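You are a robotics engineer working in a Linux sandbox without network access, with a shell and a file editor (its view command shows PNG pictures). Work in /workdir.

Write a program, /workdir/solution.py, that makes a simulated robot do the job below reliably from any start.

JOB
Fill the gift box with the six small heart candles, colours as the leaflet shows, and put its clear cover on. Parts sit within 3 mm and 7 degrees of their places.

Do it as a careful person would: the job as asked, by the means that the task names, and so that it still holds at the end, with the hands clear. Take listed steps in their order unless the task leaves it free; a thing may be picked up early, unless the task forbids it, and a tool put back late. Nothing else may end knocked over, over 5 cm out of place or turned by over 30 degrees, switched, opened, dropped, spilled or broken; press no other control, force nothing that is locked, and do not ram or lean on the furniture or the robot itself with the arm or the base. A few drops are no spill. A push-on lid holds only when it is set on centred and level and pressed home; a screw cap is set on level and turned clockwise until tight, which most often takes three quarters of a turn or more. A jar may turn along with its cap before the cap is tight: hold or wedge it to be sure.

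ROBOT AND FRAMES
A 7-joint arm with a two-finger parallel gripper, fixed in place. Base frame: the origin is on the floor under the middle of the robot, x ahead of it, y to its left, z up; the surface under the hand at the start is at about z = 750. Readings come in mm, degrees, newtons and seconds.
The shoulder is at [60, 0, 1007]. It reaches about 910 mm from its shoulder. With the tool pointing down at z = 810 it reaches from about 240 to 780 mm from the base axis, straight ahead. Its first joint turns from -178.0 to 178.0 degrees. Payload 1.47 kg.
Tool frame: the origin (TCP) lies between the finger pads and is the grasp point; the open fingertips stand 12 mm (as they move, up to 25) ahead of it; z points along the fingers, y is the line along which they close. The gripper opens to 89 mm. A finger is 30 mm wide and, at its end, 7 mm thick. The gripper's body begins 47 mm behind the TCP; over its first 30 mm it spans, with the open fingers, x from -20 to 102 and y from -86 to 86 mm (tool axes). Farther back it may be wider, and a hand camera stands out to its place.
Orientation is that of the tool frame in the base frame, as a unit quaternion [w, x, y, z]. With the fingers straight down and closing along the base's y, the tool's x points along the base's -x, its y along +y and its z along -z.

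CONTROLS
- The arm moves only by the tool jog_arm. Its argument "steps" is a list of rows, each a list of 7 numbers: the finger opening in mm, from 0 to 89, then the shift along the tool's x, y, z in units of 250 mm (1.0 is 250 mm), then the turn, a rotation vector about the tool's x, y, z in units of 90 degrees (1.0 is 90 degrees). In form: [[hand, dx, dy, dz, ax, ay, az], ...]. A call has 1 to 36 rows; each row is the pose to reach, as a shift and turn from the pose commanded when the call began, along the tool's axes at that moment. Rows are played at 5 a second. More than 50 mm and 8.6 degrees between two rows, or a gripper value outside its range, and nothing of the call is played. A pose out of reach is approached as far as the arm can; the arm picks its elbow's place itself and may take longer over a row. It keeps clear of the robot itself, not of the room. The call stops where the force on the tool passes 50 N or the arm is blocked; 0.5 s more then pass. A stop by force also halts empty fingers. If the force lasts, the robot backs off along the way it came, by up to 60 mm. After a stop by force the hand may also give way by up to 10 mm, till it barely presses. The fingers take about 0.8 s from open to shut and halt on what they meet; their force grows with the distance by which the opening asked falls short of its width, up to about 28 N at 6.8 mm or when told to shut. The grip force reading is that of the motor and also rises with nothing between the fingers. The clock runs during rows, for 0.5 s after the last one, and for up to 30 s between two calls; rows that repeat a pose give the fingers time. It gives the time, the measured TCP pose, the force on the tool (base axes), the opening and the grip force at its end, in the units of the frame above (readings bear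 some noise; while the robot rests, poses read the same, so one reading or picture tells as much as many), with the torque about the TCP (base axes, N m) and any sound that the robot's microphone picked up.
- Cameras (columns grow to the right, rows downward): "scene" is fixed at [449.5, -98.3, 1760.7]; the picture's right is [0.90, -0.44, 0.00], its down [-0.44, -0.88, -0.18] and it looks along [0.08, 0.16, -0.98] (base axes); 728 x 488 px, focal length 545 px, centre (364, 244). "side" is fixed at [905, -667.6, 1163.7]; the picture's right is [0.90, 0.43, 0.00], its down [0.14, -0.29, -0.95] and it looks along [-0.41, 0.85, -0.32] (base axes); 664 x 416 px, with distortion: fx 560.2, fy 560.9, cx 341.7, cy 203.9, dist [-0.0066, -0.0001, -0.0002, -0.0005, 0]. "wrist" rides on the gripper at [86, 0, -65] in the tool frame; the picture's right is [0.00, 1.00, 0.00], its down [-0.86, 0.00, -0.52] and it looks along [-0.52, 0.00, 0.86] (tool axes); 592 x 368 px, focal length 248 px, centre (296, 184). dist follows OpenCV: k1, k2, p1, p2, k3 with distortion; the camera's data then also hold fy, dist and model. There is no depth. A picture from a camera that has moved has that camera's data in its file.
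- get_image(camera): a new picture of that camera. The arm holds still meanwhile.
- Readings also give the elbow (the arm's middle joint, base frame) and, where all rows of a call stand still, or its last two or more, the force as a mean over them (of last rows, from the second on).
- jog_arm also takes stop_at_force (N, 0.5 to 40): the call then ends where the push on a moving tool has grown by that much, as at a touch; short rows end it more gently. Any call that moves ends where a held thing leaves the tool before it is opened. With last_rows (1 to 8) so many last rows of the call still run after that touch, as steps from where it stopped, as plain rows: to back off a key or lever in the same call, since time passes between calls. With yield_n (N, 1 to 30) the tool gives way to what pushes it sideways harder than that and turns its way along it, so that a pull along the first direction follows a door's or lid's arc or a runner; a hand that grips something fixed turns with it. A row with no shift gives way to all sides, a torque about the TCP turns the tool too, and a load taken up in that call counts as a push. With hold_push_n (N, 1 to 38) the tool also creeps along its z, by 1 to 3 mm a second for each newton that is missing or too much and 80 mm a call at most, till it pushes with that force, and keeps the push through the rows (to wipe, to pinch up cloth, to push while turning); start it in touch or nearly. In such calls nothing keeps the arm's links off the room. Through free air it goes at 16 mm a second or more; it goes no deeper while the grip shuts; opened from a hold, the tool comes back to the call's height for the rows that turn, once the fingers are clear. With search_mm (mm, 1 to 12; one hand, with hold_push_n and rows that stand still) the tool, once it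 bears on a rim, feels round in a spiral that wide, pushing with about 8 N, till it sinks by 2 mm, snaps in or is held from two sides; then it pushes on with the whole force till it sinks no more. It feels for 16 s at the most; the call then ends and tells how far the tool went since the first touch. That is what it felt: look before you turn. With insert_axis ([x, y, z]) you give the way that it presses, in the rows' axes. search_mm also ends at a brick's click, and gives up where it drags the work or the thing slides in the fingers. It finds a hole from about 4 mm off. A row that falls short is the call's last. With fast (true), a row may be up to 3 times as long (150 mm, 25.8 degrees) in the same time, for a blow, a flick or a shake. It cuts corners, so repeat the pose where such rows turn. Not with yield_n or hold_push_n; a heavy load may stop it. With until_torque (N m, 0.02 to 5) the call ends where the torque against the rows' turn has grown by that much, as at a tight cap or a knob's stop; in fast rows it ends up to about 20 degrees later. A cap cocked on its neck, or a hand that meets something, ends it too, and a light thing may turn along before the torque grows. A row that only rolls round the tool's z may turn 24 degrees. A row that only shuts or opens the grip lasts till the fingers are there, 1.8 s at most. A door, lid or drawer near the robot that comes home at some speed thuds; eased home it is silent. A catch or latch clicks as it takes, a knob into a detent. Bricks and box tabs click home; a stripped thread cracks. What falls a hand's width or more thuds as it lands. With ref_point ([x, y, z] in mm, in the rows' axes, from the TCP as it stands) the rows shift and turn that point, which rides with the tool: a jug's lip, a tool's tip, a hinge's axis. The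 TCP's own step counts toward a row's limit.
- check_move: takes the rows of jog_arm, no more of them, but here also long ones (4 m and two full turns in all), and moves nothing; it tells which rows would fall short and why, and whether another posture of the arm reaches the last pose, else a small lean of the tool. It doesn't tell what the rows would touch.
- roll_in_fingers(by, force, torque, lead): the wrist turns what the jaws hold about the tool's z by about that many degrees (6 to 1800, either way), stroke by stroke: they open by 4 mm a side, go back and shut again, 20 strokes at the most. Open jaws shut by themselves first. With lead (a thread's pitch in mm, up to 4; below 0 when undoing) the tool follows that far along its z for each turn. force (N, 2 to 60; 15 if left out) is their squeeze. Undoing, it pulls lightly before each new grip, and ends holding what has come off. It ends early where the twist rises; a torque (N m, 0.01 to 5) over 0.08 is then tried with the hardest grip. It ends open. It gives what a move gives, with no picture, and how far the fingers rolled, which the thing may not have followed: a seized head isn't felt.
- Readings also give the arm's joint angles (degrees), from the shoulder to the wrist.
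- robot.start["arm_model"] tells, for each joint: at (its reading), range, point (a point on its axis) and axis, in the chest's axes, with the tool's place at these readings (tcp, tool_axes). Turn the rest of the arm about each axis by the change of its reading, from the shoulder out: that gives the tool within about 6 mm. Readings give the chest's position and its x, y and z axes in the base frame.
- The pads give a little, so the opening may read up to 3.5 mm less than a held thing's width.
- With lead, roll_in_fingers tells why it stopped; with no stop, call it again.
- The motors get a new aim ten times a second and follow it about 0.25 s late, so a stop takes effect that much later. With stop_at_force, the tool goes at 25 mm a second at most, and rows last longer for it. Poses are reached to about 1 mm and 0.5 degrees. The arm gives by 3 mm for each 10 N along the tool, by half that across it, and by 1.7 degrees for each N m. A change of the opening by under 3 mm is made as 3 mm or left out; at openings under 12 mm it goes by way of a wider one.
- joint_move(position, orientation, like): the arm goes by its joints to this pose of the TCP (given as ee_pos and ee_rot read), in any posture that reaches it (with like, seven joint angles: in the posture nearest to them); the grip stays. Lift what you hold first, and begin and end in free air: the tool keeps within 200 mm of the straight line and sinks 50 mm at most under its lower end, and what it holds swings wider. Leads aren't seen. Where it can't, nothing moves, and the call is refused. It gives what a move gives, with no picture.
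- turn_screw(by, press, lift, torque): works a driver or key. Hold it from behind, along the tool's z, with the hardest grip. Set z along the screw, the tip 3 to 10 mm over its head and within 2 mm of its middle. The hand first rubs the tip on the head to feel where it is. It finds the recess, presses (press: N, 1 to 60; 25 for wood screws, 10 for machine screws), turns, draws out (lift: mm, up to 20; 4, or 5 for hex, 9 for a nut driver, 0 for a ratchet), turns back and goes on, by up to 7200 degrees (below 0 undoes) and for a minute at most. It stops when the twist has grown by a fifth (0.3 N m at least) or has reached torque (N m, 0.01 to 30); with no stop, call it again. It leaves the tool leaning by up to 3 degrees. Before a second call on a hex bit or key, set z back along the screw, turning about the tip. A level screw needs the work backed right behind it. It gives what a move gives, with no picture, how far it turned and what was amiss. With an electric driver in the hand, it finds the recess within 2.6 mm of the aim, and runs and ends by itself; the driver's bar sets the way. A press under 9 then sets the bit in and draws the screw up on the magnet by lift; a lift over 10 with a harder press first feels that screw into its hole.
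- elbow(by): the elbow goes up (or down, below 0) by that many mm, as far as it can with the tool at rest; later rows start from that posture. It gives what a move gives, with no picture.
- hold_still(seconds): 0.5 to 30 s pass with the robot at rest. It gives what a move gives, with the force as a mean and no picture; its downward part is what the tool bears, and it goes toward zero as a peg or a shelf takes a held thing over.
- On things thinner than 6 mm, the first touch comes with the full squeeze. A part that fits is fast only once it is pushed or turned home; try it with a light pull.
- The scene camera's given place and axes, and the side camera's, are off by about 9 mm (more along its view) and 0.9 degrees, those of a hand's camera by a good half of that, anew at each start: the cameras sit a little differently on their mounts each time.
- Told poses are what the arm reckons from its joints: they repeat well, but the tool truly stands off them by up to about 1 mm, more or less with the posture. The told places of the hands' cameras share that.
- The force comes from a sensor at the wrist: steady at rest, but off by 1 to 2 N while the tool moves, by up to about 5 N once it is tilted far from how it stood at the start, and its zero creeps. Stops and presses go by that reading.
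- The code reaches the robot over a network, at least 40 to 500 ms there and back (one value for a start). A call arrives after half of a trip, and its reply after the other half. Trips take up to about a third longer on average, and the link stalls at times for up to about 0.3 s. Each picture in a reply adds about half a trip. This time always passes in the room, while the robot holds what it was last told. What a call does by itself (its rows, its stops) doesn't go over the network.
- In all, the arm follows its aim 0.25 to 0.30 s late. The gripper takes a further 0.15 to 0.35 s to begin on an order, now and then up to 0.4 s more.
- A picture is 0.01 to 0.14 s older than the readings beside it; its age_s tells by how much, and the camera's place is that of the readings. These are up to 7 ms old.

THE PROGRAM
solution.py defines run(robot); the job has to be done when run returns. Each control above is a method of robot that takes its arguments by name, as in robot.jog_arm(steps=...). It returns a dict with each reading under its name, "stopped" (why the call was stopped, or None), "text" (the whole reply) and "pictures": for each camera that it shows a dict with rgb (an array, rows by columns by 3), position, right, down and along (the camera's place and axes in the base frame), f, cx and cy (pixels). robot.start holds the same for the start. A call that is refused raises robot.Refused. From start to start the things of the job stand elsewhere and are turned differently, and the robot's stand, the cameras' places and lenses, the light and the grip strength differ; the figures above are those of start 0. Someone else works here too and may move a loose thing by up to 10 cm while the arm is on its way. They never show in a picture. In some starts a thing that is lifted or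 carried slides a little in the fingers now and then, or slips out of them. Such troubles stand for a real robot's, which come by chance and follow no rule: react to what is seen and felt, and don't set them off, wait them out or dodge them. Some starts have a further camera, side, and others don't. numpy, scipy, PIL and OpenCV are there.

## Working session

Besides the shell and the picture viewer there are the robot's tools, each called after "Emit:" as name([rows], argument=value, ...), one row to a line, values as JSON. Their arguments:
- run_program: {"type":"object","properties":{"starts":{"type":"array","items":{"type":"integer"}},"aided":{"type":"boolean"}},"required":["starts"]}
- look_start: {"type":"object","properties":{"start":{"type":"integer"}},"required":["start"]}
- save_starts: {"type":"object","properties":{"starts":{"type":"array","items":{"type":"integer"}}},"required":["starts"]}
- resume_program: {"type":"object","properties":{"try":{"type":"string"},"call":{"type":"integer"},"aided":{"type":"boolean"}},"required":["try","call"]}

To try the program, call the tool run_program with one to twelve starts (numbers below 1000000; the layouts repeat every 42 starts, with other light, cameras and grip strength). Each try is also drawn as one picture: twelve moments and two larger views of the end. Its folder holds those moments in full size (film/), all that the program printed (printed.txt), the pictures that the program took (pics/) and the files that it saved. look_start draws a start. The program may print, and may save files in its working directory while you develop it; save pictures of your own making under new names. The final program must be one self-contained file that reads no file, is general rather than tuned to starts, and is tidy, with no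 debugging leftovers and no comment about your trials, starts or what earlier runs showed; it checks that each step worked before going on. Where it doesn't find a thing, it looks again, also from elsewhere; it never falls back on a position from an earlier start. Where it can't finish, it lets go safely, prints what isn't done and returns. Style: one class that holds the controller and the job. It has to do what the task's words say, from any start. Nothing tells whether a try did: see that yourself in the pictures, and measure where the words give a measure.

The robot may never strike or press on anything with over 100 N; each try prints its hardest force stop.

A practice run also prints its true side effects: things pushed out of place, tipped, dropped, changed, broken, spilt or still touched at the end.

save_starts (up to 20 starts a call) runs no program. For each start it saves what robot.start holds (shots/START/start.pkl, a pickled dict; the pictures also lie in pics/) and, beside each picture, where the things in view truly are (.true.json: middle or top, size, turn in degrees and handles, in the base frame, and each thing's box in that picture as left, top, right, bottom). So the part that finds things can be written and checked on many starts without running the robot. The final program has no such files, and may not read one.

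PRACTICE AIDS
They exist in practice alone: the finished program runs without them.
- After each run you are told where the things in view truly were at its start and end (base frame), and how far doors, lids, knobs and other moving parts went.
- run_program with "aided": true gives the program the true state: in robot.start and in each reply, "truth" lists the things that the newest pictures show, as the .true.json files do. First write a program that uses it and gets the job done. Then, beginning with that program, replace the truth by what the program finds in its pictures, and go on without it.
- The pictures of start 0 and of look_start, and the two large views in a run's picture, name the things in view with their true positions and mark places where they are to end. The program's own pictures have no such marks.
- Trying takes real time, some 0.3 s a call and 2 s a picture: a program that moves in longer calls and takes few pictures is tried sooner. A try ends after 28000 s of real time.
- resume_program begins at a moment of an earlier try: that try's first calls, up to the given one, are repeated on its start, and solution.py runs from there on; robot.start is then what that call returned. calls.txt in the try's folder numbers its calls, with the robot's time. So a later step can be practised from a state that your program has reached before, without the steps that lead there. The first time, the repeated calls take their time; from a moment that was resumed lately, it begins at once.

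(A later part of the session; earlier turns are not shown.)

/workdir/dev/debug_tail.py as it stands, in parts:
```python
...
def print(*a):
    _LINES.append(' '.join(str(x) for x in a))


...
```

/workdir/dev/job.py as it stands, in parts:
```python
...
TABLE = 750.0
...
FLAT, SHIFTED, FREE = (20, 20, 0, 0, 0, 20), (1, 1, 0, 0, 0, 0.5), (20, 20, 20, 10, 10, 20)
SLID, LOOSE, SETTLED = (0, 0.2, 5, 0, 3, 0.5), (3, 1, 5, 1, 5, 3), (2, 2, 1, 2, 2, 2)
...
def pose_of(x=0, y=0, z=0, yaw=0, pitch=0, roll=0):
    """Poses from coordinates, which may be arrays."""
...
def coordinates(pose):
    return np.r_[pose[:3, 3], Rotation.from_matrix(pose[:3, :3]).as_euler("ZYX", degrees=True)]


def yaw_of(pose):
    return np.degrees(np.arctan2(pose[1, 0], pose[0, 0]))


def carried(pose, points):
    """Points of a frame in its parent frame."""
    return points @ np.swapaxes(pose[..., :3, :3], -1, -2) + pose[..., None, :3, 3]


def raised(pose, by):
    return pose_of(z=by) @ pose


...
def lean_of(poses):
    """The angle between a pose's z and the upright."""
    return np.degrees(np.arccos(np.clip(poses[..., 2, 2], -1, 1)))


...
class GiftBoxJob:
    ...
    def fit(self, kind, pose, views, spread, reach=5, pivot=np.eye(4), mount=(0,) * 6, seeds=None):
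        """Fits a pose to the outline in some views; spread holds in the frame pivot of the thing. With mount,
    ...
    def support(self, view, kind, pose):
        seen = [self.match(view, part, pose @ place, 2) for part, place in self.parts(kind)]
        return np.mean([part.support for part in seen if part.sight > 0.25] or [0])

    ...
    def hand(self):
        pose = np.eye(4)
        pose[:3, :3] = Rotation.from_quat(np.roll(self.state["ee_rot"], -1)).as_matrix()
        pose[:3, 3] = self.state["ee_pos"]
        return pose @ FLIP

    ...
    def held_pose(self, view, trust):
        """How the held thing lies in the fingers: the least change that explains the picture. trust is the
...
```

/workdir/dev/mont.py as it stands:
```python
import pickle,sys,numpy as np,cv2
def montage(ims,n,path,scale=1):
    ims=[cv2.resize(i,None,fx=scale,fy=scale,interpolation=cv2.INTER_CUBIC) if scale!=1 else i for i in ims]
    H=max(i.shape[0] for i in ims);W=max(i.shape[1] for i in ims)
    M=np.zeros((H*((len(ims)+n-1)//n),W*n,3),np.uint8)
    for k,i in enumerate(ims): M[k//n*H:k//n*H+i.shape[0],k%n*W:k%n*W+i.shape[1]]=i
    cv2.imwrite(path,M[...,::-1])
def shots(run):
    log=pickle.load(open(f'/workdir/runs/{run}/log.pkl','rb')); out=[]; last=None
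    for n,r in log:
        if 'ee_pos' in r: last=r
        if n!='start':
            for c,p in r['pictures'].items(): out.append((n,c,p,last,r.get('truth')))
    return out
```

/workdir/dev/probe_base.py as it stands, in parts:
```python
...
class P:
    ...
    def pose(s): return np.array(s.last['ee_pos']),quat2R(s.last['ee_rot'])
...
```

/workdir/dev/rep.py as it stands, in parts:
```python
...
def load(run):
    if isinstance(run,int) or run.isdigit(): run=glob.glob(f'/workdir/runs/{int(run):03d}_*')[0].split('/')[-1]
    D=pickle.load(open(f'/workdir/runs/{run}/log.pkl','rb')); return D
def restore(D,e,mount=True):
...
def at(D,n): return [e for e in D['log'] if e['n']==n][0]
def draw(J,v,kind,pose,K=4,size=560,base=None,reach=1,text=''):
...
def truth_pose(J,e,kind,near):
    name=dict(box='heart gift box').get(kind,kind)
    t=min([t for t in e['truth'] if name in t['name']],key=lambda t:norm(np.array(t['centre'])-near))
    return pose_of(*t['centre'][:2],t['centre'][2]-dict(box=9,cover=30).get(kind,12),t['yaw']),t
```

View /workdir/dev/v/a.png

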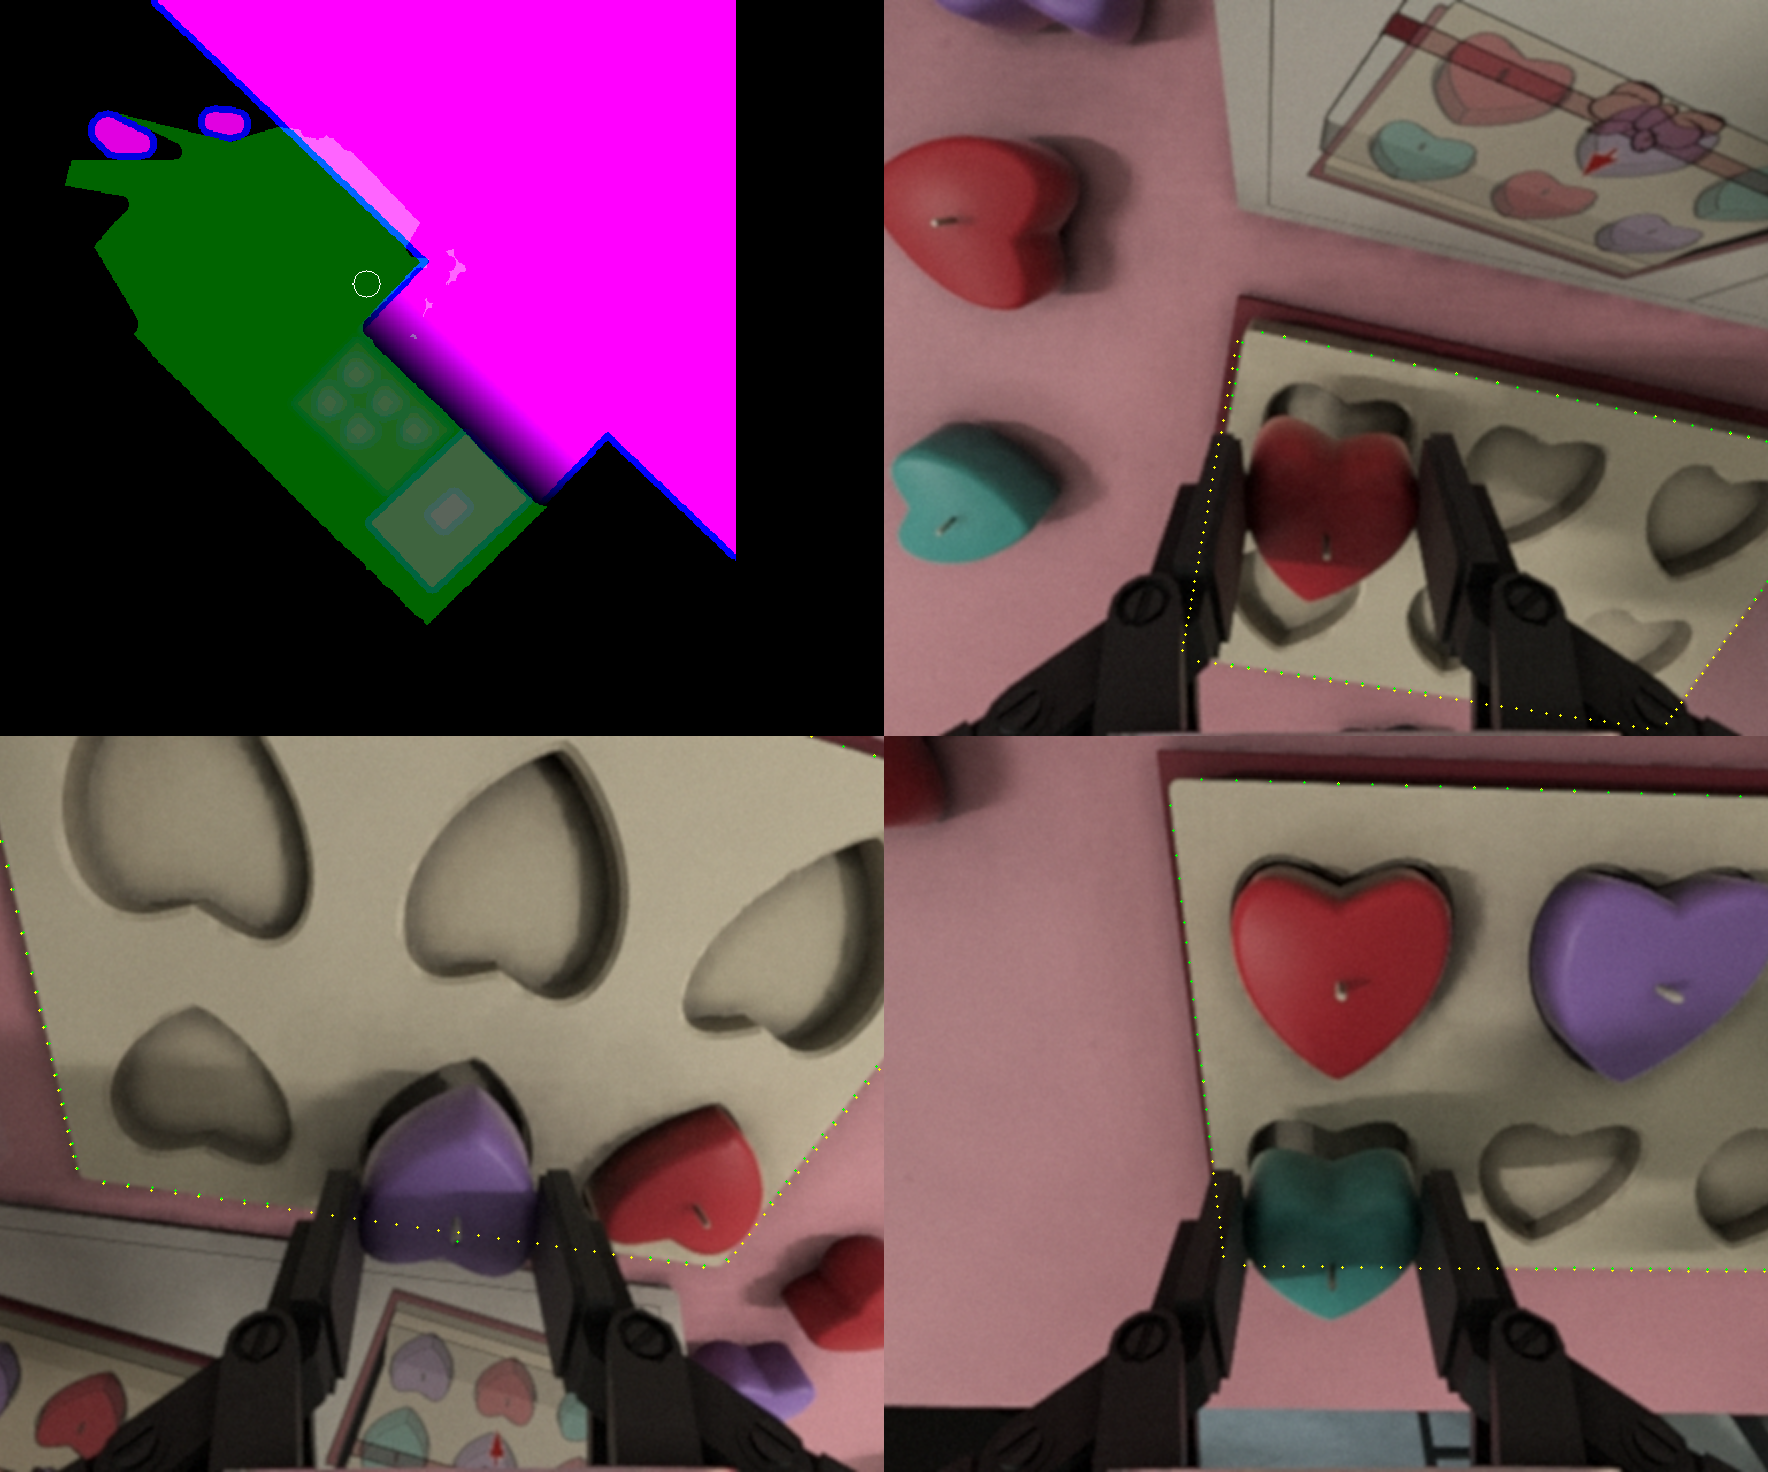

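```bash
cd /workdir/dev; cat > t8.py <<'EOF'
from rep import *
D=load('021_start18')
print([(e['n'],e['step']) for e in D['log'] if 44<e['n']<105])
ims=[]
for a,b in ((49,53),(96,99),(156,159)):
    e0=at(D,a); e1=at(D,b); J,v1=restore(D,e1); ih=J.held.in_hand; k=J.held.kind
    J0,v0=restore(D,e0)
    ims.append(draw(J0,v0,k,v0.hand@ih,K=3.5,size=520,reach=3,text=f'{a} w{e0["state"]["grip_width"]}')); ims.append(draw(J,v1,k,v1.hand@ih,K=3.5,size=520,reach=3,text=f'{b} w{e1["state"]["grip_width"]}'))
    p=J.held_pose(v1,0.24); ims.append(draw(J,v1,k,p,K=3.5,size=520,reach=3,text=f'{b} fitted'))
montage(ims,3,'v/a.png')
EOF
python t8.py
```

```text
[(45, 'approach'), (49, 'pick'), (53, 'insert'), (56, 'insert'), (60, 'insert'), (64, 'insert'), (68, 'insert'), (72, 'insert'), (76, 'insert'), (84, 'put_down'), (88, 'confirm'), (90, 'confirm'), (92, 'approach'), (96, 'pick'), (99, 'insert'), (102, 'insert')]
```

View /workdir/dev/v/a.png

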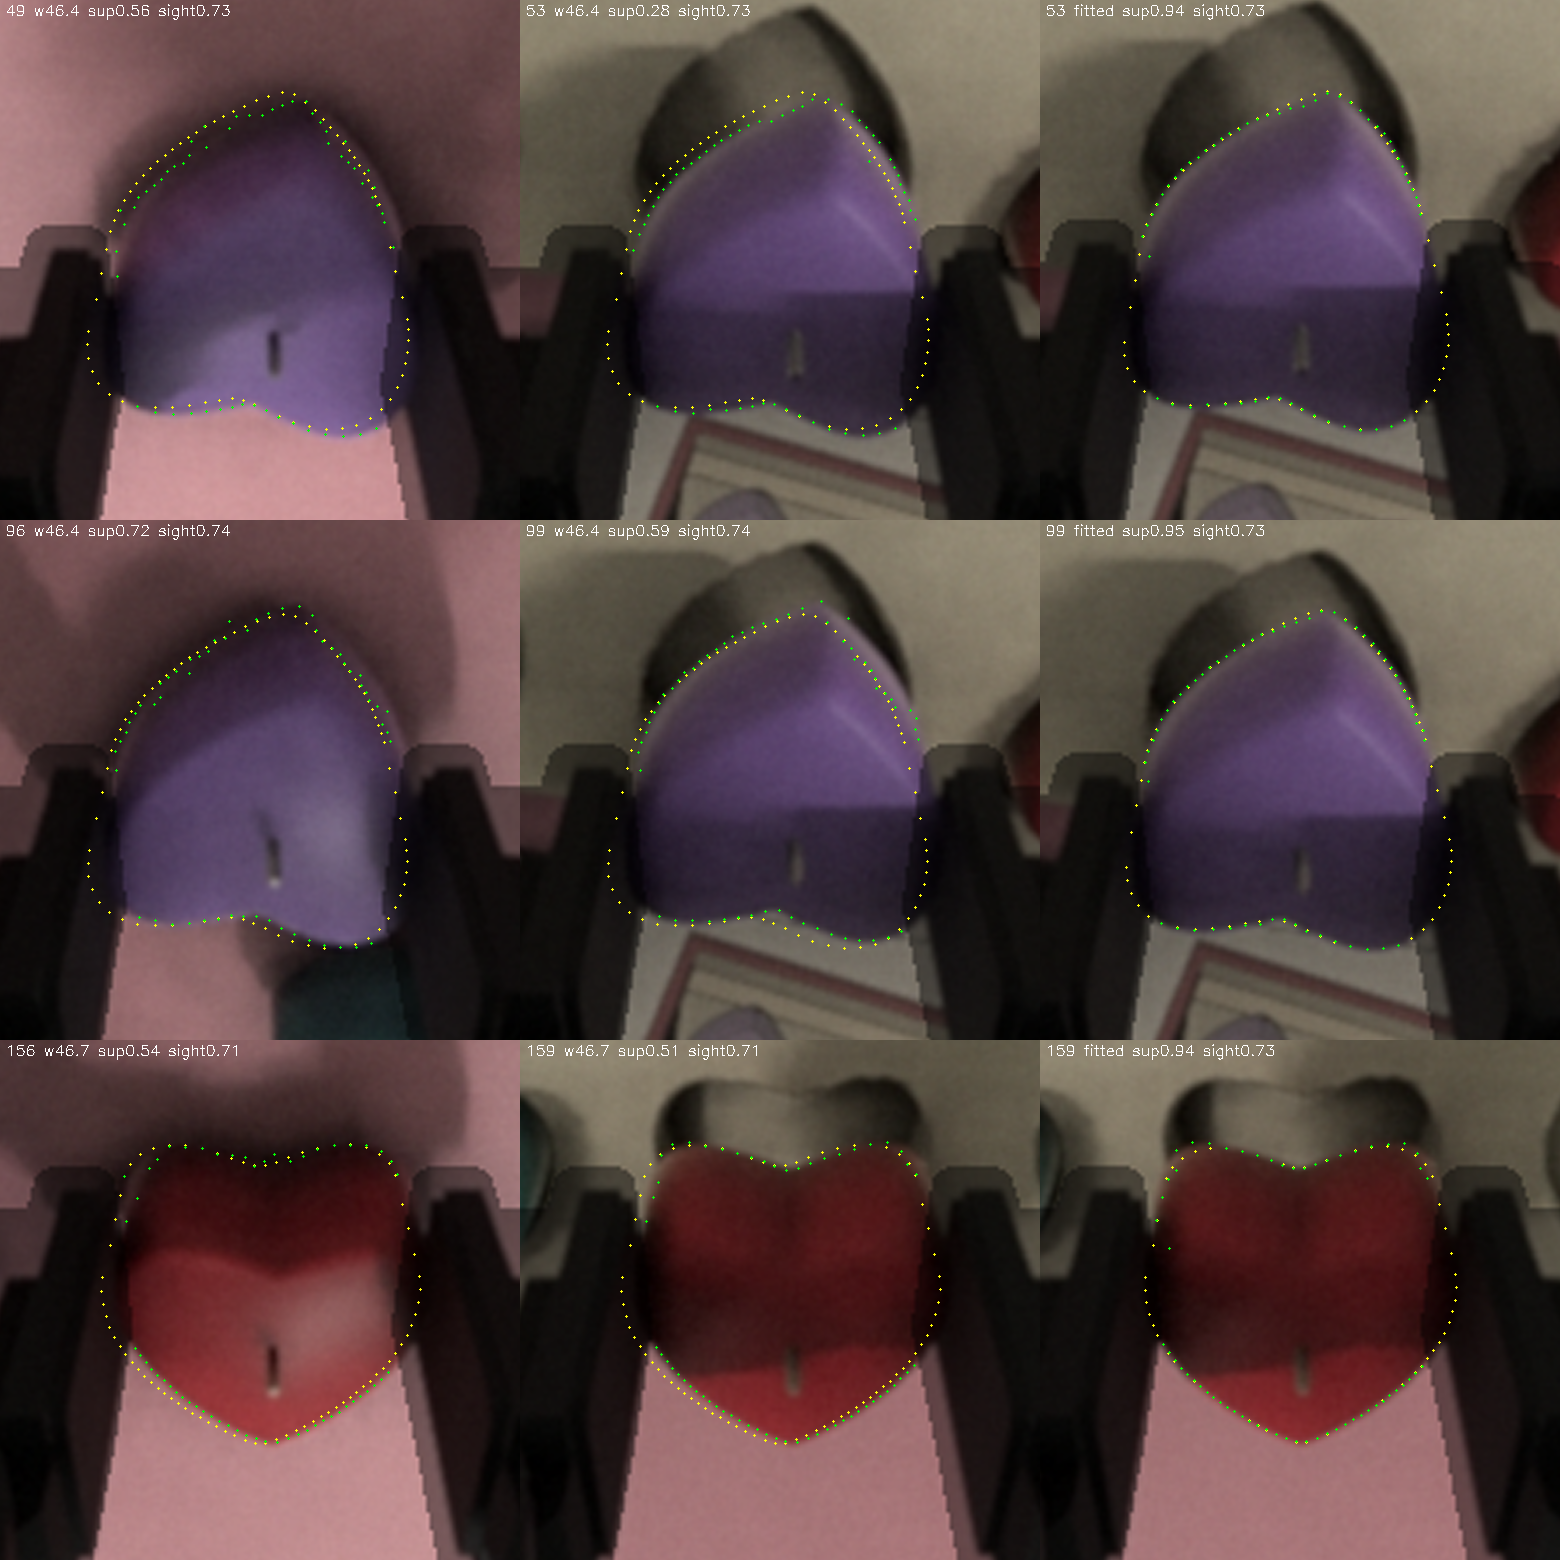

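```bash
cd /workdir/dev; cat > mk_ins.py <<'EOF'
from rep import *
S=[]
for d in sorted(glob.glob('/workdir/runs/0*')):
    r=d.split('/')[-1]
    if int(r[:3])<17: continue
    try: D=load(r)
    except Exception: continue
    L=D['log']; start={**D['start'],'pictures':{k:{**p,'rgb':None} for k,p in D['start']['pictures'].items()}}
    for i,e in enumerate(L):
        if e['step']=='pick' and i+1<len(L) and L[i+1]['step']=='insert' and L[i+1]['held'] and e['truth']:
            j=i+1
            while j<len(L) and L[j]['step']=='insert' and L[j]['held']: j+=1
            S.append(dict(run=r,start=start,es=L[i-1:min(j,i+3)],n=j-i-1))
pickle.dump(S,open('ins.pkl','wb')); print(len(S))
EOF
python mk_ins.py; cat > t16.py <<'EOF'
from rep import *
import sys
S=pickle.load(open('ins.pkl','rb'))
def flat(p): return pose_of(*p[:2,3],TABLE,yaw_of(p))
def held(J,view,models,bonus):
    thing,grip=J.held,inv(J.held.in_hand)
    pivot=pose_of(*carried(grip,np.array([[0,0,-18.0]]))[0],yaw_of(grip)); p0=view.hand@thing.in_hand; poses=[]
    for spread in models:
        if spread is None: poses.append(p0); continue
        f=[J.fit(thing.kind,raised(p0,-by),[view],spread,5,pivot) for by in ((0,5,10) if spread[2] else (0,))]
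        poses.append(max(f,key=lambda p:J.support(view,thing.kind,p)))
    sc=np.array([J.support(view,thing.kind,p) for p in poses]); k=np.argmax(sc+bonus); thing.in_hand=inv(view.hand)@poses[k]
    return poses[k],k
V={'old':([None,SLID,LOOSE],[.24,.12,0]),
 'a':([(0,1,0,0,0,2),(0,1,5,0,3,2),LOOSE],[.24,.16,0]),
 'b':([(0,1,5,0,3,2),LOOSE],[.2,0]),
 'c':([(0,1,5,0.5,3,2),LOOSE],[.2,0]),
 'd':([(0.1,1,5,0.5,3,2),LOOSE],[.2,0]),
 'e':([(0,1,5,0.3,1,2),LOOSE],[.3,0]),
 'loose':([LOOSE],[0]),
}
B={'flat':FLAT,'z':(20,20,1,0,0,20),'zt':(20,20,1,.3,.3,20),'z.2':(20,20,.2,0.05,0.05,20)}
R={}
for s in S:
    kind=s['es'][2]['held'][0]
    if kind=='cover' or len(s['es'])<4: continue
    D=dict(start=s['start'],table=np.zeros(1)); views=[restore(D,e)[1] for e in s['es'][2:]]; e=s['es'][-1]; v=views[-1]
    J=restore(D,e)[0]; tb,_=truth_pose(J,e,'box',J.box.pose[:3,3]); boxes={}
    for b,sp in B.items(): boxes[b]=J.fit('box',flat(J.box.pose),[v],sp,3)
    for name,(models,bonus) in V.items():
        J=restore(D,s['es'][2])[0]
        for w in views: p,k=held(J,w,models,np.array(bonus))
        mid=carried(p,np.array([[0,0,12.]])); _,t=truth_pose(J,e,kind,mid[0])
        for b,bp in boxes.items():
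            err=carried(inv(bp),mid)[0]-carried(inv(tb),np.array([t['centre']]))[0]
            err=(inv(v.hand)@tb)[:3,:3]@err
            yaw=(yaw_of(inv(bp)@p)-(t['yaw']-yaw_of(tb))+180)%360-180
            R.setdefault((name,b),[]).append(np.r_[err,yaw,lean_of(p)-t['tilt'],k])
pickle.dump(R,open('R.pkl','wb'))
np.set_printoptions(precision=2)
for k,A in R.items():
    A=np.array(A); d=norm(A[:,:2],axis=1)
    print(k,len(A),'mean',A.mean(0),'sd',A.std(0)[:5],'p50/90/max %.2f %.2f %.2f'%(np.median(d),np.percentile(d,90),d.max()),'>2:',(d>2).sum())
EOF
time python t16.py
```

```text
168
('old', 'flat') 140 mean [ 0.65  0.19  0.41 -1.25 -1.94  0.05] sd [ 1.11  0.69  0.84 15.1  15.08] p50/90/max 1.20 2.28 4.49 >2: 20
('old', 'z') 140 mean [ 0.82  0.17  0.73 -1.24 -1.94  0.05] sd [ 1.13  0.64  0.89 15.1  15.08] p50/90/max 1.24 2.31 4.91 >2: 25
('old', 'zt') 140 mean [ 0.83  0.18  0.71 -1.24 -1.94  0.05] sd [ 1.12  0.62  0.86 15.1  15.08] p50/90/max 1.23 2.30 4.87 >2: 24
('old', 'z.2') 140 mean [ 0.72  0.18  0.58 -1.25 -1.94  0.05] sd [ 1.11  0.68  0.84 15.1  15.08] p50/90/max 1.19 2.31 4.49 >2: 22
('a', 'flat') 140 mean [ 0.62  0.01  0.4  -1.28 -1.55  0.05] sd [ 1.27  0.73  0.89 15.03 15.09] p50/90/max 1.26 2.49 4.56 >2: 25
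('a', 'z') 140 mean [ 0.79 -0.    0.72 -1.27 -1.55  0.05] sd [ 1.28  0.71  0.96 15.03 15.09] p50/90/max 1.30 2.39 4.90 >2: 32
('a', 'zt') 140 mean [ 0.8   0.    0.7  -1.27 -1.55  0.05] sd [ 1.27  0.68  0.93 15.03 15.09] p50/90/max 1.29 2.40 4.87 >2: 29
('a', 'z.2') 140 mean [ 0.69  0.01  0.57 -1.28 -1.55  0.05] sd [ 1.27  0.73  0.91 15.03 15.09] p50/90/max 1.28 2.41 4.56 >2: 28
('b', 'flat') 140 mean [ 0.77  0.01  0.51 -1.31 -1.08  0.01] sd [ 1.25  0.69  1.   15.03 15.15] p50/90/max 1.27 2.48 4.50 >2: 28
('b', 'z') 140 mean [ 0.95 -0.    0.83 -1.3  -1.08  0.01] sd [ 1.25  0.67  1.03 15.03 15.15] p50/90/max 1.34 2.55 4.87 >2: 34
('b', 'zt') 140 mean [ 0.95  0.01  0.81 -1.3  -1.08  0.01] sd [ 1.24  0.64  1.01 15.03 15.15] p50/90/max 1.35 2.55 4.83 >2: 33
('b', 'z.2') 140 mean [ 0.84  0.01  0.68 -1.3  -1.08  0.01] sd [ 1.24  0.69  1.   15.03 15.15] p50/90/max 1.30 2.52 4.50 >2: 31
('c', 'flat') 140 mean [ 0.73  0.02  0.47 -1.31 -1.02  0.  ] sd [ 1.31  0.69  1.   15.04 15.15] p50/90/max 1.30 2.49 4.78 >2: 29
('c', 'z') 140 mean [ 0.9   0.    0.79 -1.29 -1.02  0.  ] sd [ 1.32  0.67  1.04 15.04 15.15] p50/90/max 1.39 2.58 4.90 >2: 36
('c', 'zt') 140 mean [ 0.91  0.01  0.77 -1.3  -1.02  0.  ] sd [ 1.31  0.65  1.03 15.04 15.15] p50/90/max 1.40 2.57 4.87 >2: 34
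('c', 'z.2') 140 mean [ 0.8   0.01  0.64 -1.3  -1.02  0.  ] sd [ 1.3   0.7   1.01 15.04 15.15] p50/90/max 1.35 2.53 4.66 >2: 31
('d', 'flat') 140 mean [ 0.72  0.02  0.46 -1.31 -1.05  0.  ] sd [ 1.27  0.68  0.98 15.04 15.15] p50/90/max 1.27 2.49 4.50 >2: 29
('d', 'z') 140 mean [ 0.89  0.    0.78 -1.3  -1.05  0.  ] sd [ 1.28  0.67  1.02 15.04 15.15] p50/90/max 1.34 2.57 4.87 >2: 35
('d', 'zt') 140 mean [ 0.9   0.01  0.76 -1.3  -1.05  0.  ] sd [ 1.26  0.64  1.01 15.04 15.15] p50/90/max 1.33 2.54 4.83 >2: 33
('d', 'z.2') 140 mean [ 0.79  0.01  0.64 -1.31 -1.05  0.  ] sd [ 1.26  0.69  0.99 15.04 15.15] p50/90/max 1.31 2.49 4.50 >2: 30
('e', 'flat') 140 mean [ 0.49  0.    0.28 -1.33 -1.45  0.  ] sd [ 1.36  0.71  0.93 15.17 15.04] p50/90/max 1.24 2.53 4.49 >2: 24
('e', 'z') 140 mean [ 0.66 -0.01  0.61 -1.32 -1.45  0.  ] sd [ 1.36  0.69  0.98 15.17 15.04] p50/90/max 1.30 2.49 4.86 >2: 29
('e', 'zt') 140 mean [ 0.67 -0.01  0.59 -1.32 -1.45  0.  ] sd [ 1.35  0.67  0.95 15.17 15.04] p50/90/max 1.29 2.51 4.83 >2: 30
('e', 'z.2') 140 mean [ 0.56 -0.01  0.46 -1.32 -1.45  0.  ] sd [ 1.35  0.71  0.94 15.17 15.04] p50/90/max 1.27 2.48 4.49 >2: 25
('loose', 'flat') 140 mean [ 1.14  0.06  0.91 -1.31 -0.96  0.  ] sd [ 1.31  0.57  1.25 15.06 15.17] p50/90/max 1.45 2.80 4.53 >2: 41
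('loose', 'z') 140 mean [ 1.32  0.04  1.23 -1.29 -0.96  0.  ] sd [ 1.27  0.53  1.2  15.06 15.17] p50/90/max 1.64 2.98 4.95 >2: 45
('loose', 'zt') 140 mean [ 1.32  0.05  1.21 -1.29 -0.96  0.  ] sd [ 1.25  0.5   1.19 15.06 15.17] p50/90/max 1.64 3.00 4.91 >2: 42
('loose', 'z.2') 140 mean [ 1.22  0.05  1.08 -1.3  -0.96  0.  ] sd [ 1.29  0.56  1.23 15.06 15.17] p50/90/max 1.53 2.77 4.54 >2: 43
real	2m37.259s
user	2m34.677s
sys	0m1.219s
```

```bash
cd /workdir/dev; cat > t17.py <<'EOF'
from rep import *
S=[s for s in pickle.load(open('ins.pkl','rb')) if s['es'][2]['held'][0]!='cover' and len(s['es'])>=4]
R=pickle.load(open('R.pkl','rb')); np.set_printoptions(precision=2)
A=np.array(R['old','flat']); Lo=np.array(R['loose','flat']); Bz=np.array(R['old','zt']); G={}
for s,a,l,z in zip(S,A,Lo,Bz):
    k,_,_,ih=s['es'][2]['held']; y=yaw_of(inv(ih))
    G.setdefault((k,'cleft' if y>0 else 'tip'),[]).append(np.r_[a[:3],l[:3]])
    G.setdefault((s['run'],),[]).append(np.r_[a[:3],l[:3]])
    if norm(a[:2])>2: print(s['run'],s['es'][2]['n'],k,'grip',coordinates(inv(ih))[3:],'err',a,'loose',l[:3],'n',s['n'])
for k in sorted(G): X=np.array(G[k]); print(k,len(X),X.mean(0),X.std(0))
EOF
python t17.py
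```

```text
017_start6 41 purple grip [70.43 -4.56  0.34] err [ 2.52  0.59  1.22  1.04 -0.75  0.  ] loose [2.71 0.68 1.39] n 2
017_start8 74 teal grip [89.82 -0.07 -0.14] err [ 2.57  0.25  1.07 -0.58  0.32  0.  ] loose [1.72 0.13 0.45] n 2
018_start0 180 teal grip [89.53 -0.2   0.36] err [-2.12  0.49 -0.65 -0.22 -1.83  0.  ] loose [-0.62  0.34  0.36] n 3
019_start0 200 teal grip [51.53  4.74  0.08] err [-3.31  0.37 -3.37 -2.59 -8.83  0.  ] loose [-1.56 -1.27 -1.56] n 8
019_start4 80 purple grip [100.63   0.     0.  ] err [ 1.93  0.66  0.6   0.23 -0.69  0.  ] loose [2.19 0.73 0.66] n 2
019_start4 189 teal grip [89.78  0.3   0.12] err [ 2.33 -0.04  0.54  0.03 -0.91  0.  ] loose [ 0.81  0.09 -0.33] n 2
020_start14 129 purple grip [109.94  -0.11  -0.04] err [ 2.56 -0.58  1.65 -0.28  0.47  0.  ] loose [ 1.99 -0.64  1.11] n 2
020_start14 248 teal grip [90.52  0.14 -0.08] err [ 2.68 -0.69  1.57 -0.06 -0.7   0.  ] loose [ 0.92 -0.81  0.55] n 2
020_start2 112 purple grip [-80.49   0.09   0.33] err [ 2.01  0.46  1.17 -0.19 -0.82  0.  ] loose [2.2  0.52 1.51] n 4
021_start13 93 teal grip [90.06  0.    0.  ] err [ 2.01  1.24 -0.09 -0.79 -0.47  0.  ] loose [ 1.69  0.96 -0.33] n 2
021_start16 83 teal grip [ 79.89 -25.03   0.18] err [ 2.26  0.03  0.25  0.05 -0.81  0.  ] loose [2.58 0.08 0.43] n 2
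021_start16 149 purple grip [78.95 -9.96 -0.04] err [ 1.92 -0.65 -0.34  1.28  0.36  0.  ] loose [ 3.71 -0.57  0.81] n 2
021_start17 79 teal grip [ 59.4  -15.33   0.17] err [ 2.45  0.73  0.44  0.06 -2.85  0.  ] loose [ 0.01  0.23 -1.17] n 2
021_start18 21 red grip [102.68 -10.08  -0.48] err [ 0.75 -2.35 -0.47 -0.67 -2.57  0.  ] loose [ 0.5  -2.3  -0.66] n 5
021_start18 53 purple grip [-79.46  -0.21  -0.15] err [ 2.51  0.72  1.06 -1.54 -1.77  0.  ] loose [3.27 0.6  2.02] n 7
021_start18 99 purple grip [-79.21   0.06   0.1 ] err [ 2.28  0.03  1.36 -2.02 -0.94  0.  ] loose [ 2.96 -0.02  2.27] n 4
021_start19 93 teal grip [-70.27   0.1    0.05] err [-3.45  2.86  1.1   0.24  0.41  0.  ] loose [-3.47  2.91  1.45] n 9
021_start20 65 teal grip [90.56 -0.17  0.43] err [2.65 0.51 1.14 0.41 0.17 0.  ] loose [0.77 0.13 0.04] n 4
021_start21 26 red grip [-79.6    0.35  -0.22] err [1.71 1.85 0.57 1.   0.22 0.  ] loose [ 3.57 -0.28  3.19] n 3
021_start21 65 teal grip [ 60.08 -10.05   0.05] err [0.61 2.38 0.09 0.27 4.69 1.  ] loose [-1.53  1.33 -1.05] n 3
('017_start10',) 6 [-0.04  0.26  0.19  1.    0.43  1.5 ] [0.83 0.54 0.31 0.81 0.28 1.28]
('017_start3',) 6 [-0.07 -0.15  0.11  0.91 -0.44  1.03] [0.86 0.25 0.09 1.51 0.37 1.12]
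('017_start4',) 6 [ 0.22  0.02  0.2   1.69 -0.14  1.58] [0.94 0.35 0.37 1.36 0.15 1.27]
('017_start5',) 6 [ 0.69 -0.06  0.42  0.57 -0.11  0.53] [0.32 0.42 0.21 1.73 0.34 1.3 ]
('017_start6',) 6 [1.01 0.27 0.39 2.09 0.27 1.43] [0.7  0.33 0.48 0.49 0.37 1.05]
('017_start7',) 6 [ 0.5   0.08  0.14  1.42 -0.07  0.91] [1.1  0.91 0.38 0.58 0.78 0.59]
('017_start8',) 6 [0.92 0.43 0.49 0.97 0.32 0.58] [0.94 0.33 0.28 1.23 0.3  0.75]
('017_start9',) 3 [ 0.94  0.28  1.39  2.24 -0.13  2.84] [0.62 0.55 0.49 0.88 0.28 0.5 ]
('018_start0',) 4 [-0.74  0.48 -0.17  0.19  0.15  0.49] [0.96 0.55 1.52 0.68 0.2  1.02]
('018_start2',) 3 [ 0.75 -0.04  0.46  0.39 -0.01  0.06] [1.08 0.6  0.49 0.83 0.89 0.22]
('019_start0',) 6 [-0.44  0.42 -0.55  0.66 -0.08  0.23] [1.32 0.57 1.34 1.07 0.64 0.87]
('019_start4',) 5 [1.   0.01 0.39 1.14 0.28 0.62] [0.96 0.53 0.38 0.82 0.25 1.3 ]
('020_start11',) 6 [ 0.1  -0.13  0.2   0.66  0.    0.47] [0.54 0.57 0.22 0.42 0.25 0.22]
('020_start12',) 6 [0.97 0.16 0.77 0.79 0.42 0.55] [0.82 0.36 0.62 0.81 0.28 0.8 ]
('020_start14',) 5 [ 1.35 -0.08  1.1   1.16 -0.21  1.08] [1.29 0.57 0.63 0.98 0.43 1.12]
('020_start15',) 6 [ 1.53  0.32  1.38  1.17 -0.06  0.99] [0.37 0.27 0.24 0.47 0.29 0.43]
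('020_start2',) 6 [ 0.52 -0.3   0.35  1.29  0.03  0.88] [0.88 0.44 0.62 0.65 0.38 0.32]
('021_start13',) 5 [ 0.24  0.33  0.08  1.42 -0.17  0.84] [1.02 0.83 0.29 0.63 0.7  1.01]
('021_start16',) 6 [ 1.49 -0.24  0.17  2.43 -0.15  0.75] [0.58 0.33 0.33 0.89 0.27 0.19]
('021_start17',) 6 [1.21 0.1  0.77 1.55 0.28 1.52] [1.04 0.73 0.67 1.24 0.26 1.84]
('021_start18',) 6 [ 1.14 -0.16 -0.1   1.32 -0.45  0.28] [1.16 1.14 1.17 1.93 0.9  1.86]
('021_start19',) 7 [0.46 0.71 0.85 0.99 0.49 1.5 ] [1.68 0.97 0.76 2.11 1.03 1.44]
('021_start20',) 6 [1.12 0.75 0.45 0.3  0.36 0.14] [0.73 0.53 0.61 0.71 0.61 0.94]
('021_start21',) 6 [0.77 0.82 0.58 0.58 0.14 0.76] [0.48 0.93 0.94 2.06 0.56 1.81]
('021_start22',) 6 [0.46 0.28 0.4  1.55 0.09 1.39] [1.27 0.55 1.6  1.47 0.35 1.43]
('purple', 'cleft') 34 [0.95 0.11 0.59 1.36 0.03 0.81] [0.83 0.49 0.59 0.93 0.48 0.64]
('purple', 'tip') 12 [1.57 0.25 1.31 2.24 0.15 2.23] [0.59 0.38 0.71 0.63 0.4  0.56]
('red', 'cleft') 28 [ 0.56 -0.13  0.23  0.62 -0.08  0.18] [0.78 0.62 0.7  0.89 0.57 0.69]
('red', 'tip') 16 [ 0.27  0.44  0.43  1.98 -0.02  2.3 ] [0.96 0.7  0.77 1.23 0.48 1.16]
('teal', 'cleft') 37 [ 0.59  0.31  0.13  0.34  0.14 -0.05] [1.35 0.72 0.91 1.24 0.57 0.72]
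('teal', 'tip') 13 [-0.15  0.36  0.25  1.94  0.2   2.51] [1.3  1.02 0.93 1.69 0.86 0.92]
```

```bash
cd /workdir/dev; cat > t18.py <<'EOF'
from rep import *
S=[s for s in pickle.load(open('ins.pkl','rb')) if s['es'][2]['held'][0]!='cover' and len(s['es'])>=4]
np.set_printoptions(precision=2); G={}; rows=[]
for s in S:
    D=dict(start=s['start'],table=np.zeros(1)); ea,ep,e1,e2=s['es']; kind,_,_,ih=e1['held']
    Ja,va=restore(D,ea); Jp,vp=restore(D,ep); J,v=restore(D,e2)
    p=vp.hand@ih; tp,t=truth_pose(Jp,ep,kind,p[:3,3]); ta,_=truth_pose(Ja,ea,kind,p[:3,3])
    if t['tilt']>90: continue
    pa=Ja.fit(kind,ta,[va],FLAT,3)
    H=lambda v,d:(pose_of(yaw=-yaw_of(v.hand))[:3,:3]@d)
    q=v.hand@ih; mid=carried(q,np.array([[0,0,12.]]))[0]; _,t2=truth_pose(J,e2,kind,mid)
    tb,_=truth_pose(J,e2,'box',J.box.pose[:3,3]); b=J.fit('box',J.box.pose,[v],FLAT,3); loc=carried(inv(b),mid[None]); 
    row=np.r_[H(va,pa[:3,3]-ta[:3,3])[:2],H(vp,p[:3,3]-tp[:3,3])[:2],H(v,mid-t2['centre']),H(v,mid-carried(tb,loc)[0])[:2],H(vp,tp[:3,3]-ta[:3,3])[:2],H(vp,p[:3,3]-pa[:3,3])[:2],Jp.support(vp,kind,p),Ja.support(va,kind,pa)]
    G.setdefault((kind,'cleft' if yaw_of(inv(ih))>0 else 'tip'),[]).append(row); G.setdefault(('all',),[]).append(row)
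print('approach xy | pick xy | inhand xyz | box xy | true move xy | est move xy | sup pick, sup appr')
for k in sorted(G): X=np.array(G[k]); print(k,len(X),'\n   ',np.median(X,0),'\n   ',1.48*np.median(abs(X-np.median(X,0)),0))
X=np.array(G['all',]); rel=X[:,4]-X[:,7]; d=X[:,11]
print(np.corrcoef(np.c_[rel,d,X[:,9],X[:,2]-X[:,0]].T))
EOF
python t18.py
```

```text
approach xy | pick xy | inhand xyz | box xy | true move xy | est move xy | sup pick, sup appr
('all',) 139 
    [ 0.1   0.08  0.37  0.25  0.29 -0.06  0.21 -0.25 -0.31  0.    0.    0.26 -0.02  0.75  0.89] 
    [0.96 0.9  1.73 1.79 1.34 1.43 0.41 0.9  1.27 0.11 1.13 0.84 1.6  0.22 0.06]
('purple', 'cleft') 33 
    [ 0.23  0.08  0.74 -0.01  0.71 -0.56  0.22 -0.21 -0.59  0.    0.    0.38 -0.26  0.74  0.9 ] 
    [0.68 1.01 1.41 1.49 1.35 1.28 0.36 0.78 0.97 0.   0.   1.07 1.59 0.21 0.03]
('purple', 'tip') 12 
    [-0.7   0.51 -0.52  0.23  0.22  0.78  0.12 -0.62 -0.02  0.    0.    0.39 -0.08  0.71  0.82] 
    [1.11 0.43 2.36 1.51 0.87 1.38 0.37 0.49 1.26 0.01 0.38 1.14 1.66 0.19 0.06]
('red', 'cleft') 28 
    [ 0.52 -0.47  1.02 -0.76  0.63 -0.83  0.28 -0.08 -0.19  0.    0.    0.27 -0.81  0.73  0.92] 
    [0.9  1.13 1.63 1.48 1.4  1.19 0.35 0.73 1.15 0.24 1.31 0.82 1.09 0.26 0.05]
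('red', 'tip') 16 
    [-0.3   0.29 -0.5   0.87 -0.02  1.54  0.13 -0.38  0.73  0.    0.    0.18  0.52  0.87  0.82] 
    [1.33 0.87 1.45 0.96 0.53 1.33 0.29 0.88 0.55 0.21 1.25 0.76 1.37 0.06 0.03]
('teal', 'cleft') 37 
    [ 0.5   0.4   0.43  0.46  0.31 -0.06  0.09 -0.17 -0.45 -0.01  0.    0.01  0.25  0.67  0.94] 
    [0.98 0.62 1.85 1.76 1.61 1.42 0.52 0.98 0.95 0.19 1.25 1.11 1.68 0.21 0.02]
('teal', 'tip') 13 
    [-0.17 -0.03 -0.5   0.05 -0.    0.54  0.26  0.38  0.41  0.    0.    0.16  0.31  0.81  0.83] 
    [1.32 0.53 1.34 1.   0.77 0.74 0.58 0.66 0.93 0.04 0.9  0.41 1.21 0.15 0.07]
[[ 1.    0.71 -0.09  0.7 ]
 [ 0.71  1.   -0.01  0.94]
 [-0.09 -0.01  1.   -0.35]
 [ 0.7   0.94 -0.35  1.  ]]
```

```bash
cd /workdir/dev; cat > t16.py <<'EOF'
from rep import *
import sys
from multiprocessing import Pool
S=[s for s in pickle.load(open('ins.pkl','rb')) if s['es'][2]['held'][0]!='cover' and len(s['es'])>=4]
def flat(p): return pose_of(*p[:2,3],TABLE,yaw_of(p))
def pivot_of(J):
    grip=inv(J.held.in_hand); return pose_of(*carried(grip,np.array([[0,0,-18.0]]))[0],yaw_of(grip))
def held(J,view,models,bonus):
    thing=J.held; pivot=pivot_of(J); p0=view.hand@thing.in_hand; poses=[]
    for spread in models:
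        if spread is None: poses.append(p0); continue
        f=[J.fit(thing.kind,raised(p0,-by),[view],spread,5,pivot) for by in ((0,5,10) if spread[2] else (0,))]
        poses.append(max(f,key=lambda p:J.support(view,thing.kind,p)))
    sc=np.array([J.support(view,thing.kind,p) for p in poses]); k=np.argmax(sc+bonus); thing.in_hand=inv(view.hand)@poses[k]
    return poses[k],k
LEV=(0,1,0,0,0,2)
V={'old':(FLAT,[None,SLID,LOOSE],[.24,.12,0]),
 'x0 old':((0,3,0,0,0,5),[None,SLID,LOOSE],[.24,.12,0]),
 'x0 a':((0,3,0,0,0,5),[LEV,(0,1,5,0,3,2),LOOSE],[.24,.12,0]),
 'x0 a2':((0,3,0,0,0,5),[LEV,(0,1,5,0,3,2),LOOSE],[.3,.22,0]),
 'x0 b':((0,3,0,0,0,5),[(0,1,5,0,3,2),LOOSE],[.2,0]),
 'x0 c':((0,3,0,0,0,5),[(0,1,.1,0,.2,2),(0,1,5,0,3,2),LOOSE],[.3,.2,0]),
 'x.03 c':((0.03,3,0,0,0,5),[(0.02,1,.1,0,.2,2),(0,1,5,0,3,2),LOOSE],[.3,.2,0]),
}
def one(s):
    kind=s['es'][2]['held'][0]; out={}
    D=dict(start=s['start'],table=np.zeros(1)); views=[restore(D,e)[1] for e in s['es'][2:]]; e=s['es'][-1]; v=views[-1]
    J=restore(D,e)[0]; tb,_=truth_pose(J,e,'box',J.box.pose[:3,3]); bp=J.fit('box',flat(J.box.pose),[v],FLAT,3)
    Jp,vp=restore(D,s['es'][1]); pa=min([c for c in Jp.candles if c.kind==kind],key=lambda c:norm(c.pose[:3,3]-vp.hand[:3,3])).pose
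    for name,(pk,models,bonus) in V.items():
        J=restore(D,s['es'][2])[0]; J.held.in_hand=inv(vp.hand)@pa
        J.held.in_hand=inv(vp.hand)@Jp.fit(kind,pa,[vp],pk,5,pivot_of(J))
        sup=Jp.support(vp,kind,vp.hand@J.held.in_hand)
        for w in views: p,k=held(J,w,models,np.array(bonus))
        mid=carried(p,np.array([[0,0,12.]])); _,t=truth_pose(J,e,kind,mid[0])
        err=carried(inv(bp),mid)[0]-carried(inv(tb),np.array([t['centre']]))[0]
        err=(pose_of(yaw=-yaw_of(v.hand))@tb)[:3,:3]@err
        yaw=(yaw_of(inv(bp)@p)-(t['yaw']-yaw_of(tb))+180)%360-180
        if t['tilt']<90: out[name]=np.r_[err,yaw,lean_of(p)-t['tilt'],k,sup]
    return out
if __name__=='__main__':
    with Pool(2) as P: O=P.map(one,S)
    pickle.dump(O,open('R.pkl','wb'))
    np.set_printoptions(precision=2)
    for k in V:
        A=np.array([o[k] for o in O if o]); d=norm(A[:,:2],axis=1); d2=norm(A[:,:2]-np.median(A[:,:2],0),axis=1)
        print(k,len(A),'mean',A.mean(0),'sd',A.std(0)[:5],'p50/90/max %.2f %.2f %.2f'%(np.median(d),np.percentile(d,90),d.max()),'>2:',(d>2).sum(),(d2>2).sum(),'minsup',np.sort(A[:,6])[:4])
EOF
export OMP_NUM_THREADS=1 OPENBLAS_NUM_THREADS=1; time python t16.py
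```

```text
old 139 mean [ 0.48  0.11  0.28  0.01 -0.16  0.03  0.91] sd [0.95 0.59 0.64 1.13 1.17] p50/90/max 0.88 1.88 4.60 >2: 13 11 minsup [0.65 0.69 0.73 0.74]
x0 old 139 mean [ 0.42  0.13  0.29  0.09 -0.17  0.04  0.89] sd [1.01 0.61 0.62 1.28 1.2 ] p50/90/max 0.95 1.91 4.54 >2: 12 12 minsup [0.6  0.66 0.73 0.73]
x0 a 139 mean [ 0.32 -0.06  0.23  0.05 -0.13  0.01  0.89] sd [0.93 0.76 0.59 1.17 0.97] p50/90/max 0.96 1.84 4.98 >2: 10 11 minsup [0.6  0.66 0.73 0.73]
x0 a2 139 mean [ 0.34 -0.04  0.25  0.05 -0.13  0.07  0.89] sd [0.97 0.77 0.6  1.15 0.92] p50/90/max 0.97 1.95 4.98 >2: 13 11 minsup [0.6  0.66 0.73 0.73]
x0 b 139 mean [ 0.47 -0.01  0.28  0.02  0.16  0.    0.89] sd [0.97 0.71 0.74 0.94 1.41] p50/90/max 0.97 1.88 4.91 >2: 13 11 minsup [0.6  0.66 0.73 0.73]
x0 c 139 mean [ 0.32 -0.04  0.21  0.04 -0.14  0.02  0.89] sd [0.96 0.76 0.59 1.07 0.91] p50/90/max 0.97 1.88 4.97 >2: 12 11 minsup [0.6  0.66 0.73 0.73]
x.03 c 139 mean [ 0.33 -0.05  0.22  0.03 -0.14  0.01  0.89] sd [0.96 0.75 0.59 1.06 0.92] p50/90/max 0.96 1.91 4.98 >2: 12 12 minsup [0.6  0.66 0.73 0.73]
real	1m48.146s
user	3m21.824s
sys	0m2.558s
```

```bash
cd /workdir/dev; cat > t19.py <<'EOF'
from rep import *
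S=pickle.load(open('ins.pkl','rb')); np.set_printoptions(precision=2); G={}
for s in S:
    D=dict(start=s['start'],table=np.zeros(1))
    for k,e in enumerate(s['es']):
        J,v=restore(D,e); G.setdefault(k,[]).append(coordinates(inv(J.hand)@v.hand))
for k in G: X=np.array(G[k]); print(k,X.mean(0),X.std(0),abs(X).max(0))
print(S[0]['es'][0]['picture'].keys(), S[0]['es'][0]['state'].keys()); print(S[-1]['es'][1]['state']['text'])
EOF
python t19.py; grep -m3 get_image ../runs/021_start18/debug.txt; sed -n 40,60p ../runs/021_start18/calls.txt | cut -c1-160
```

```text
0 [ 0.02 -0.03  0.06 -0.01  0.    0.  ] [0.95 0.91 0.25 0.06 0.08 0.08] [1.98 1.94 1.26 0.14 0.21 0.26]
1 [ 0.02 -0.05  0.03 -0.    0.01  0.  ] [0.96 0.94 0.23 0.05 0.09 0.08] [2.05 2.06 0.72 0.14 0.27 0.24]
2 [-0.07 -0.11  0.07  0.01  0.02 -0.  ] [1.01 1.05 0.26 0.05 0.09 0.09] [2.14 2.31 1.13 0.17 0.26 0.23]
3 [-0.09 -0.13  0.01  0.    0.01  0.  ] [0.98 1.01 0.26 0.06 0.09 0.09] [1.85 1.87 0.83 0.14 0.22 0.26]
dict_keys(['position', 'right', 'down', 'along', 'f', 'cx', 'cy', 'age_s', 'rgb']) dict_keys(['stopped', 'text', 'clock', 'ee_pos', 'ee_rot', 'contact_force', 'wrist_torque', 'grip_width', 'finger_force', 'joint angles', 'elbow', "joints allow a turn about the tool's z of", 'chest position', 'chest axes'])
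clock: 197.6
ee_pos: [815.3, 23.9, 820.8]
ee_rot: [0.069, 0.908, -0.382, 0.16]
contact_force: [0.0, 0.1, 1.5]
mean force: [0.15, -0.15, 0.52]
wrist_torque: [-0.08, 0.22, -0.05]
grip_width: 50.0
finger_force: 28.1
joint angles: [7.1, 61.3, -2.6, 51.6, -16.4, 55.6, 59.7]
elbow: [339.9, 33.0, 1102.1]
joints allow a turn about the tool's z of: [130.0, -240.0]
chest position: [-0.1, -0.1, 1007.1]
chest axes: [[1.0, 0.0, 0.0], [0.0, 1.0, 0.0], [0.0, 0.0, 1.0]]
40 66.0 s jog_arm
41 66.1 s get_image
42 69.2 s jog_arm
43 69.3 s get_image
44 72.2 s jog_arm
45 72.4 s get_image
46 73.9 s jog_arm
47 76.2 s jog_arm
48 78.3 s jog_arm
49 78.4 s get_image
50 79.9 s jog_arm
51 84.6 s jog_arm
52 85.9 s jog_arm
53 86.1 s get_image
54 87.3 s jog_arm
55 88.5 s jog_arm
56 88.6 s get_image
57 89.9 s jog_arm
58 91.5 s jog_arm
59 92.6 s jog_arm
60 92.7 s get_image
```

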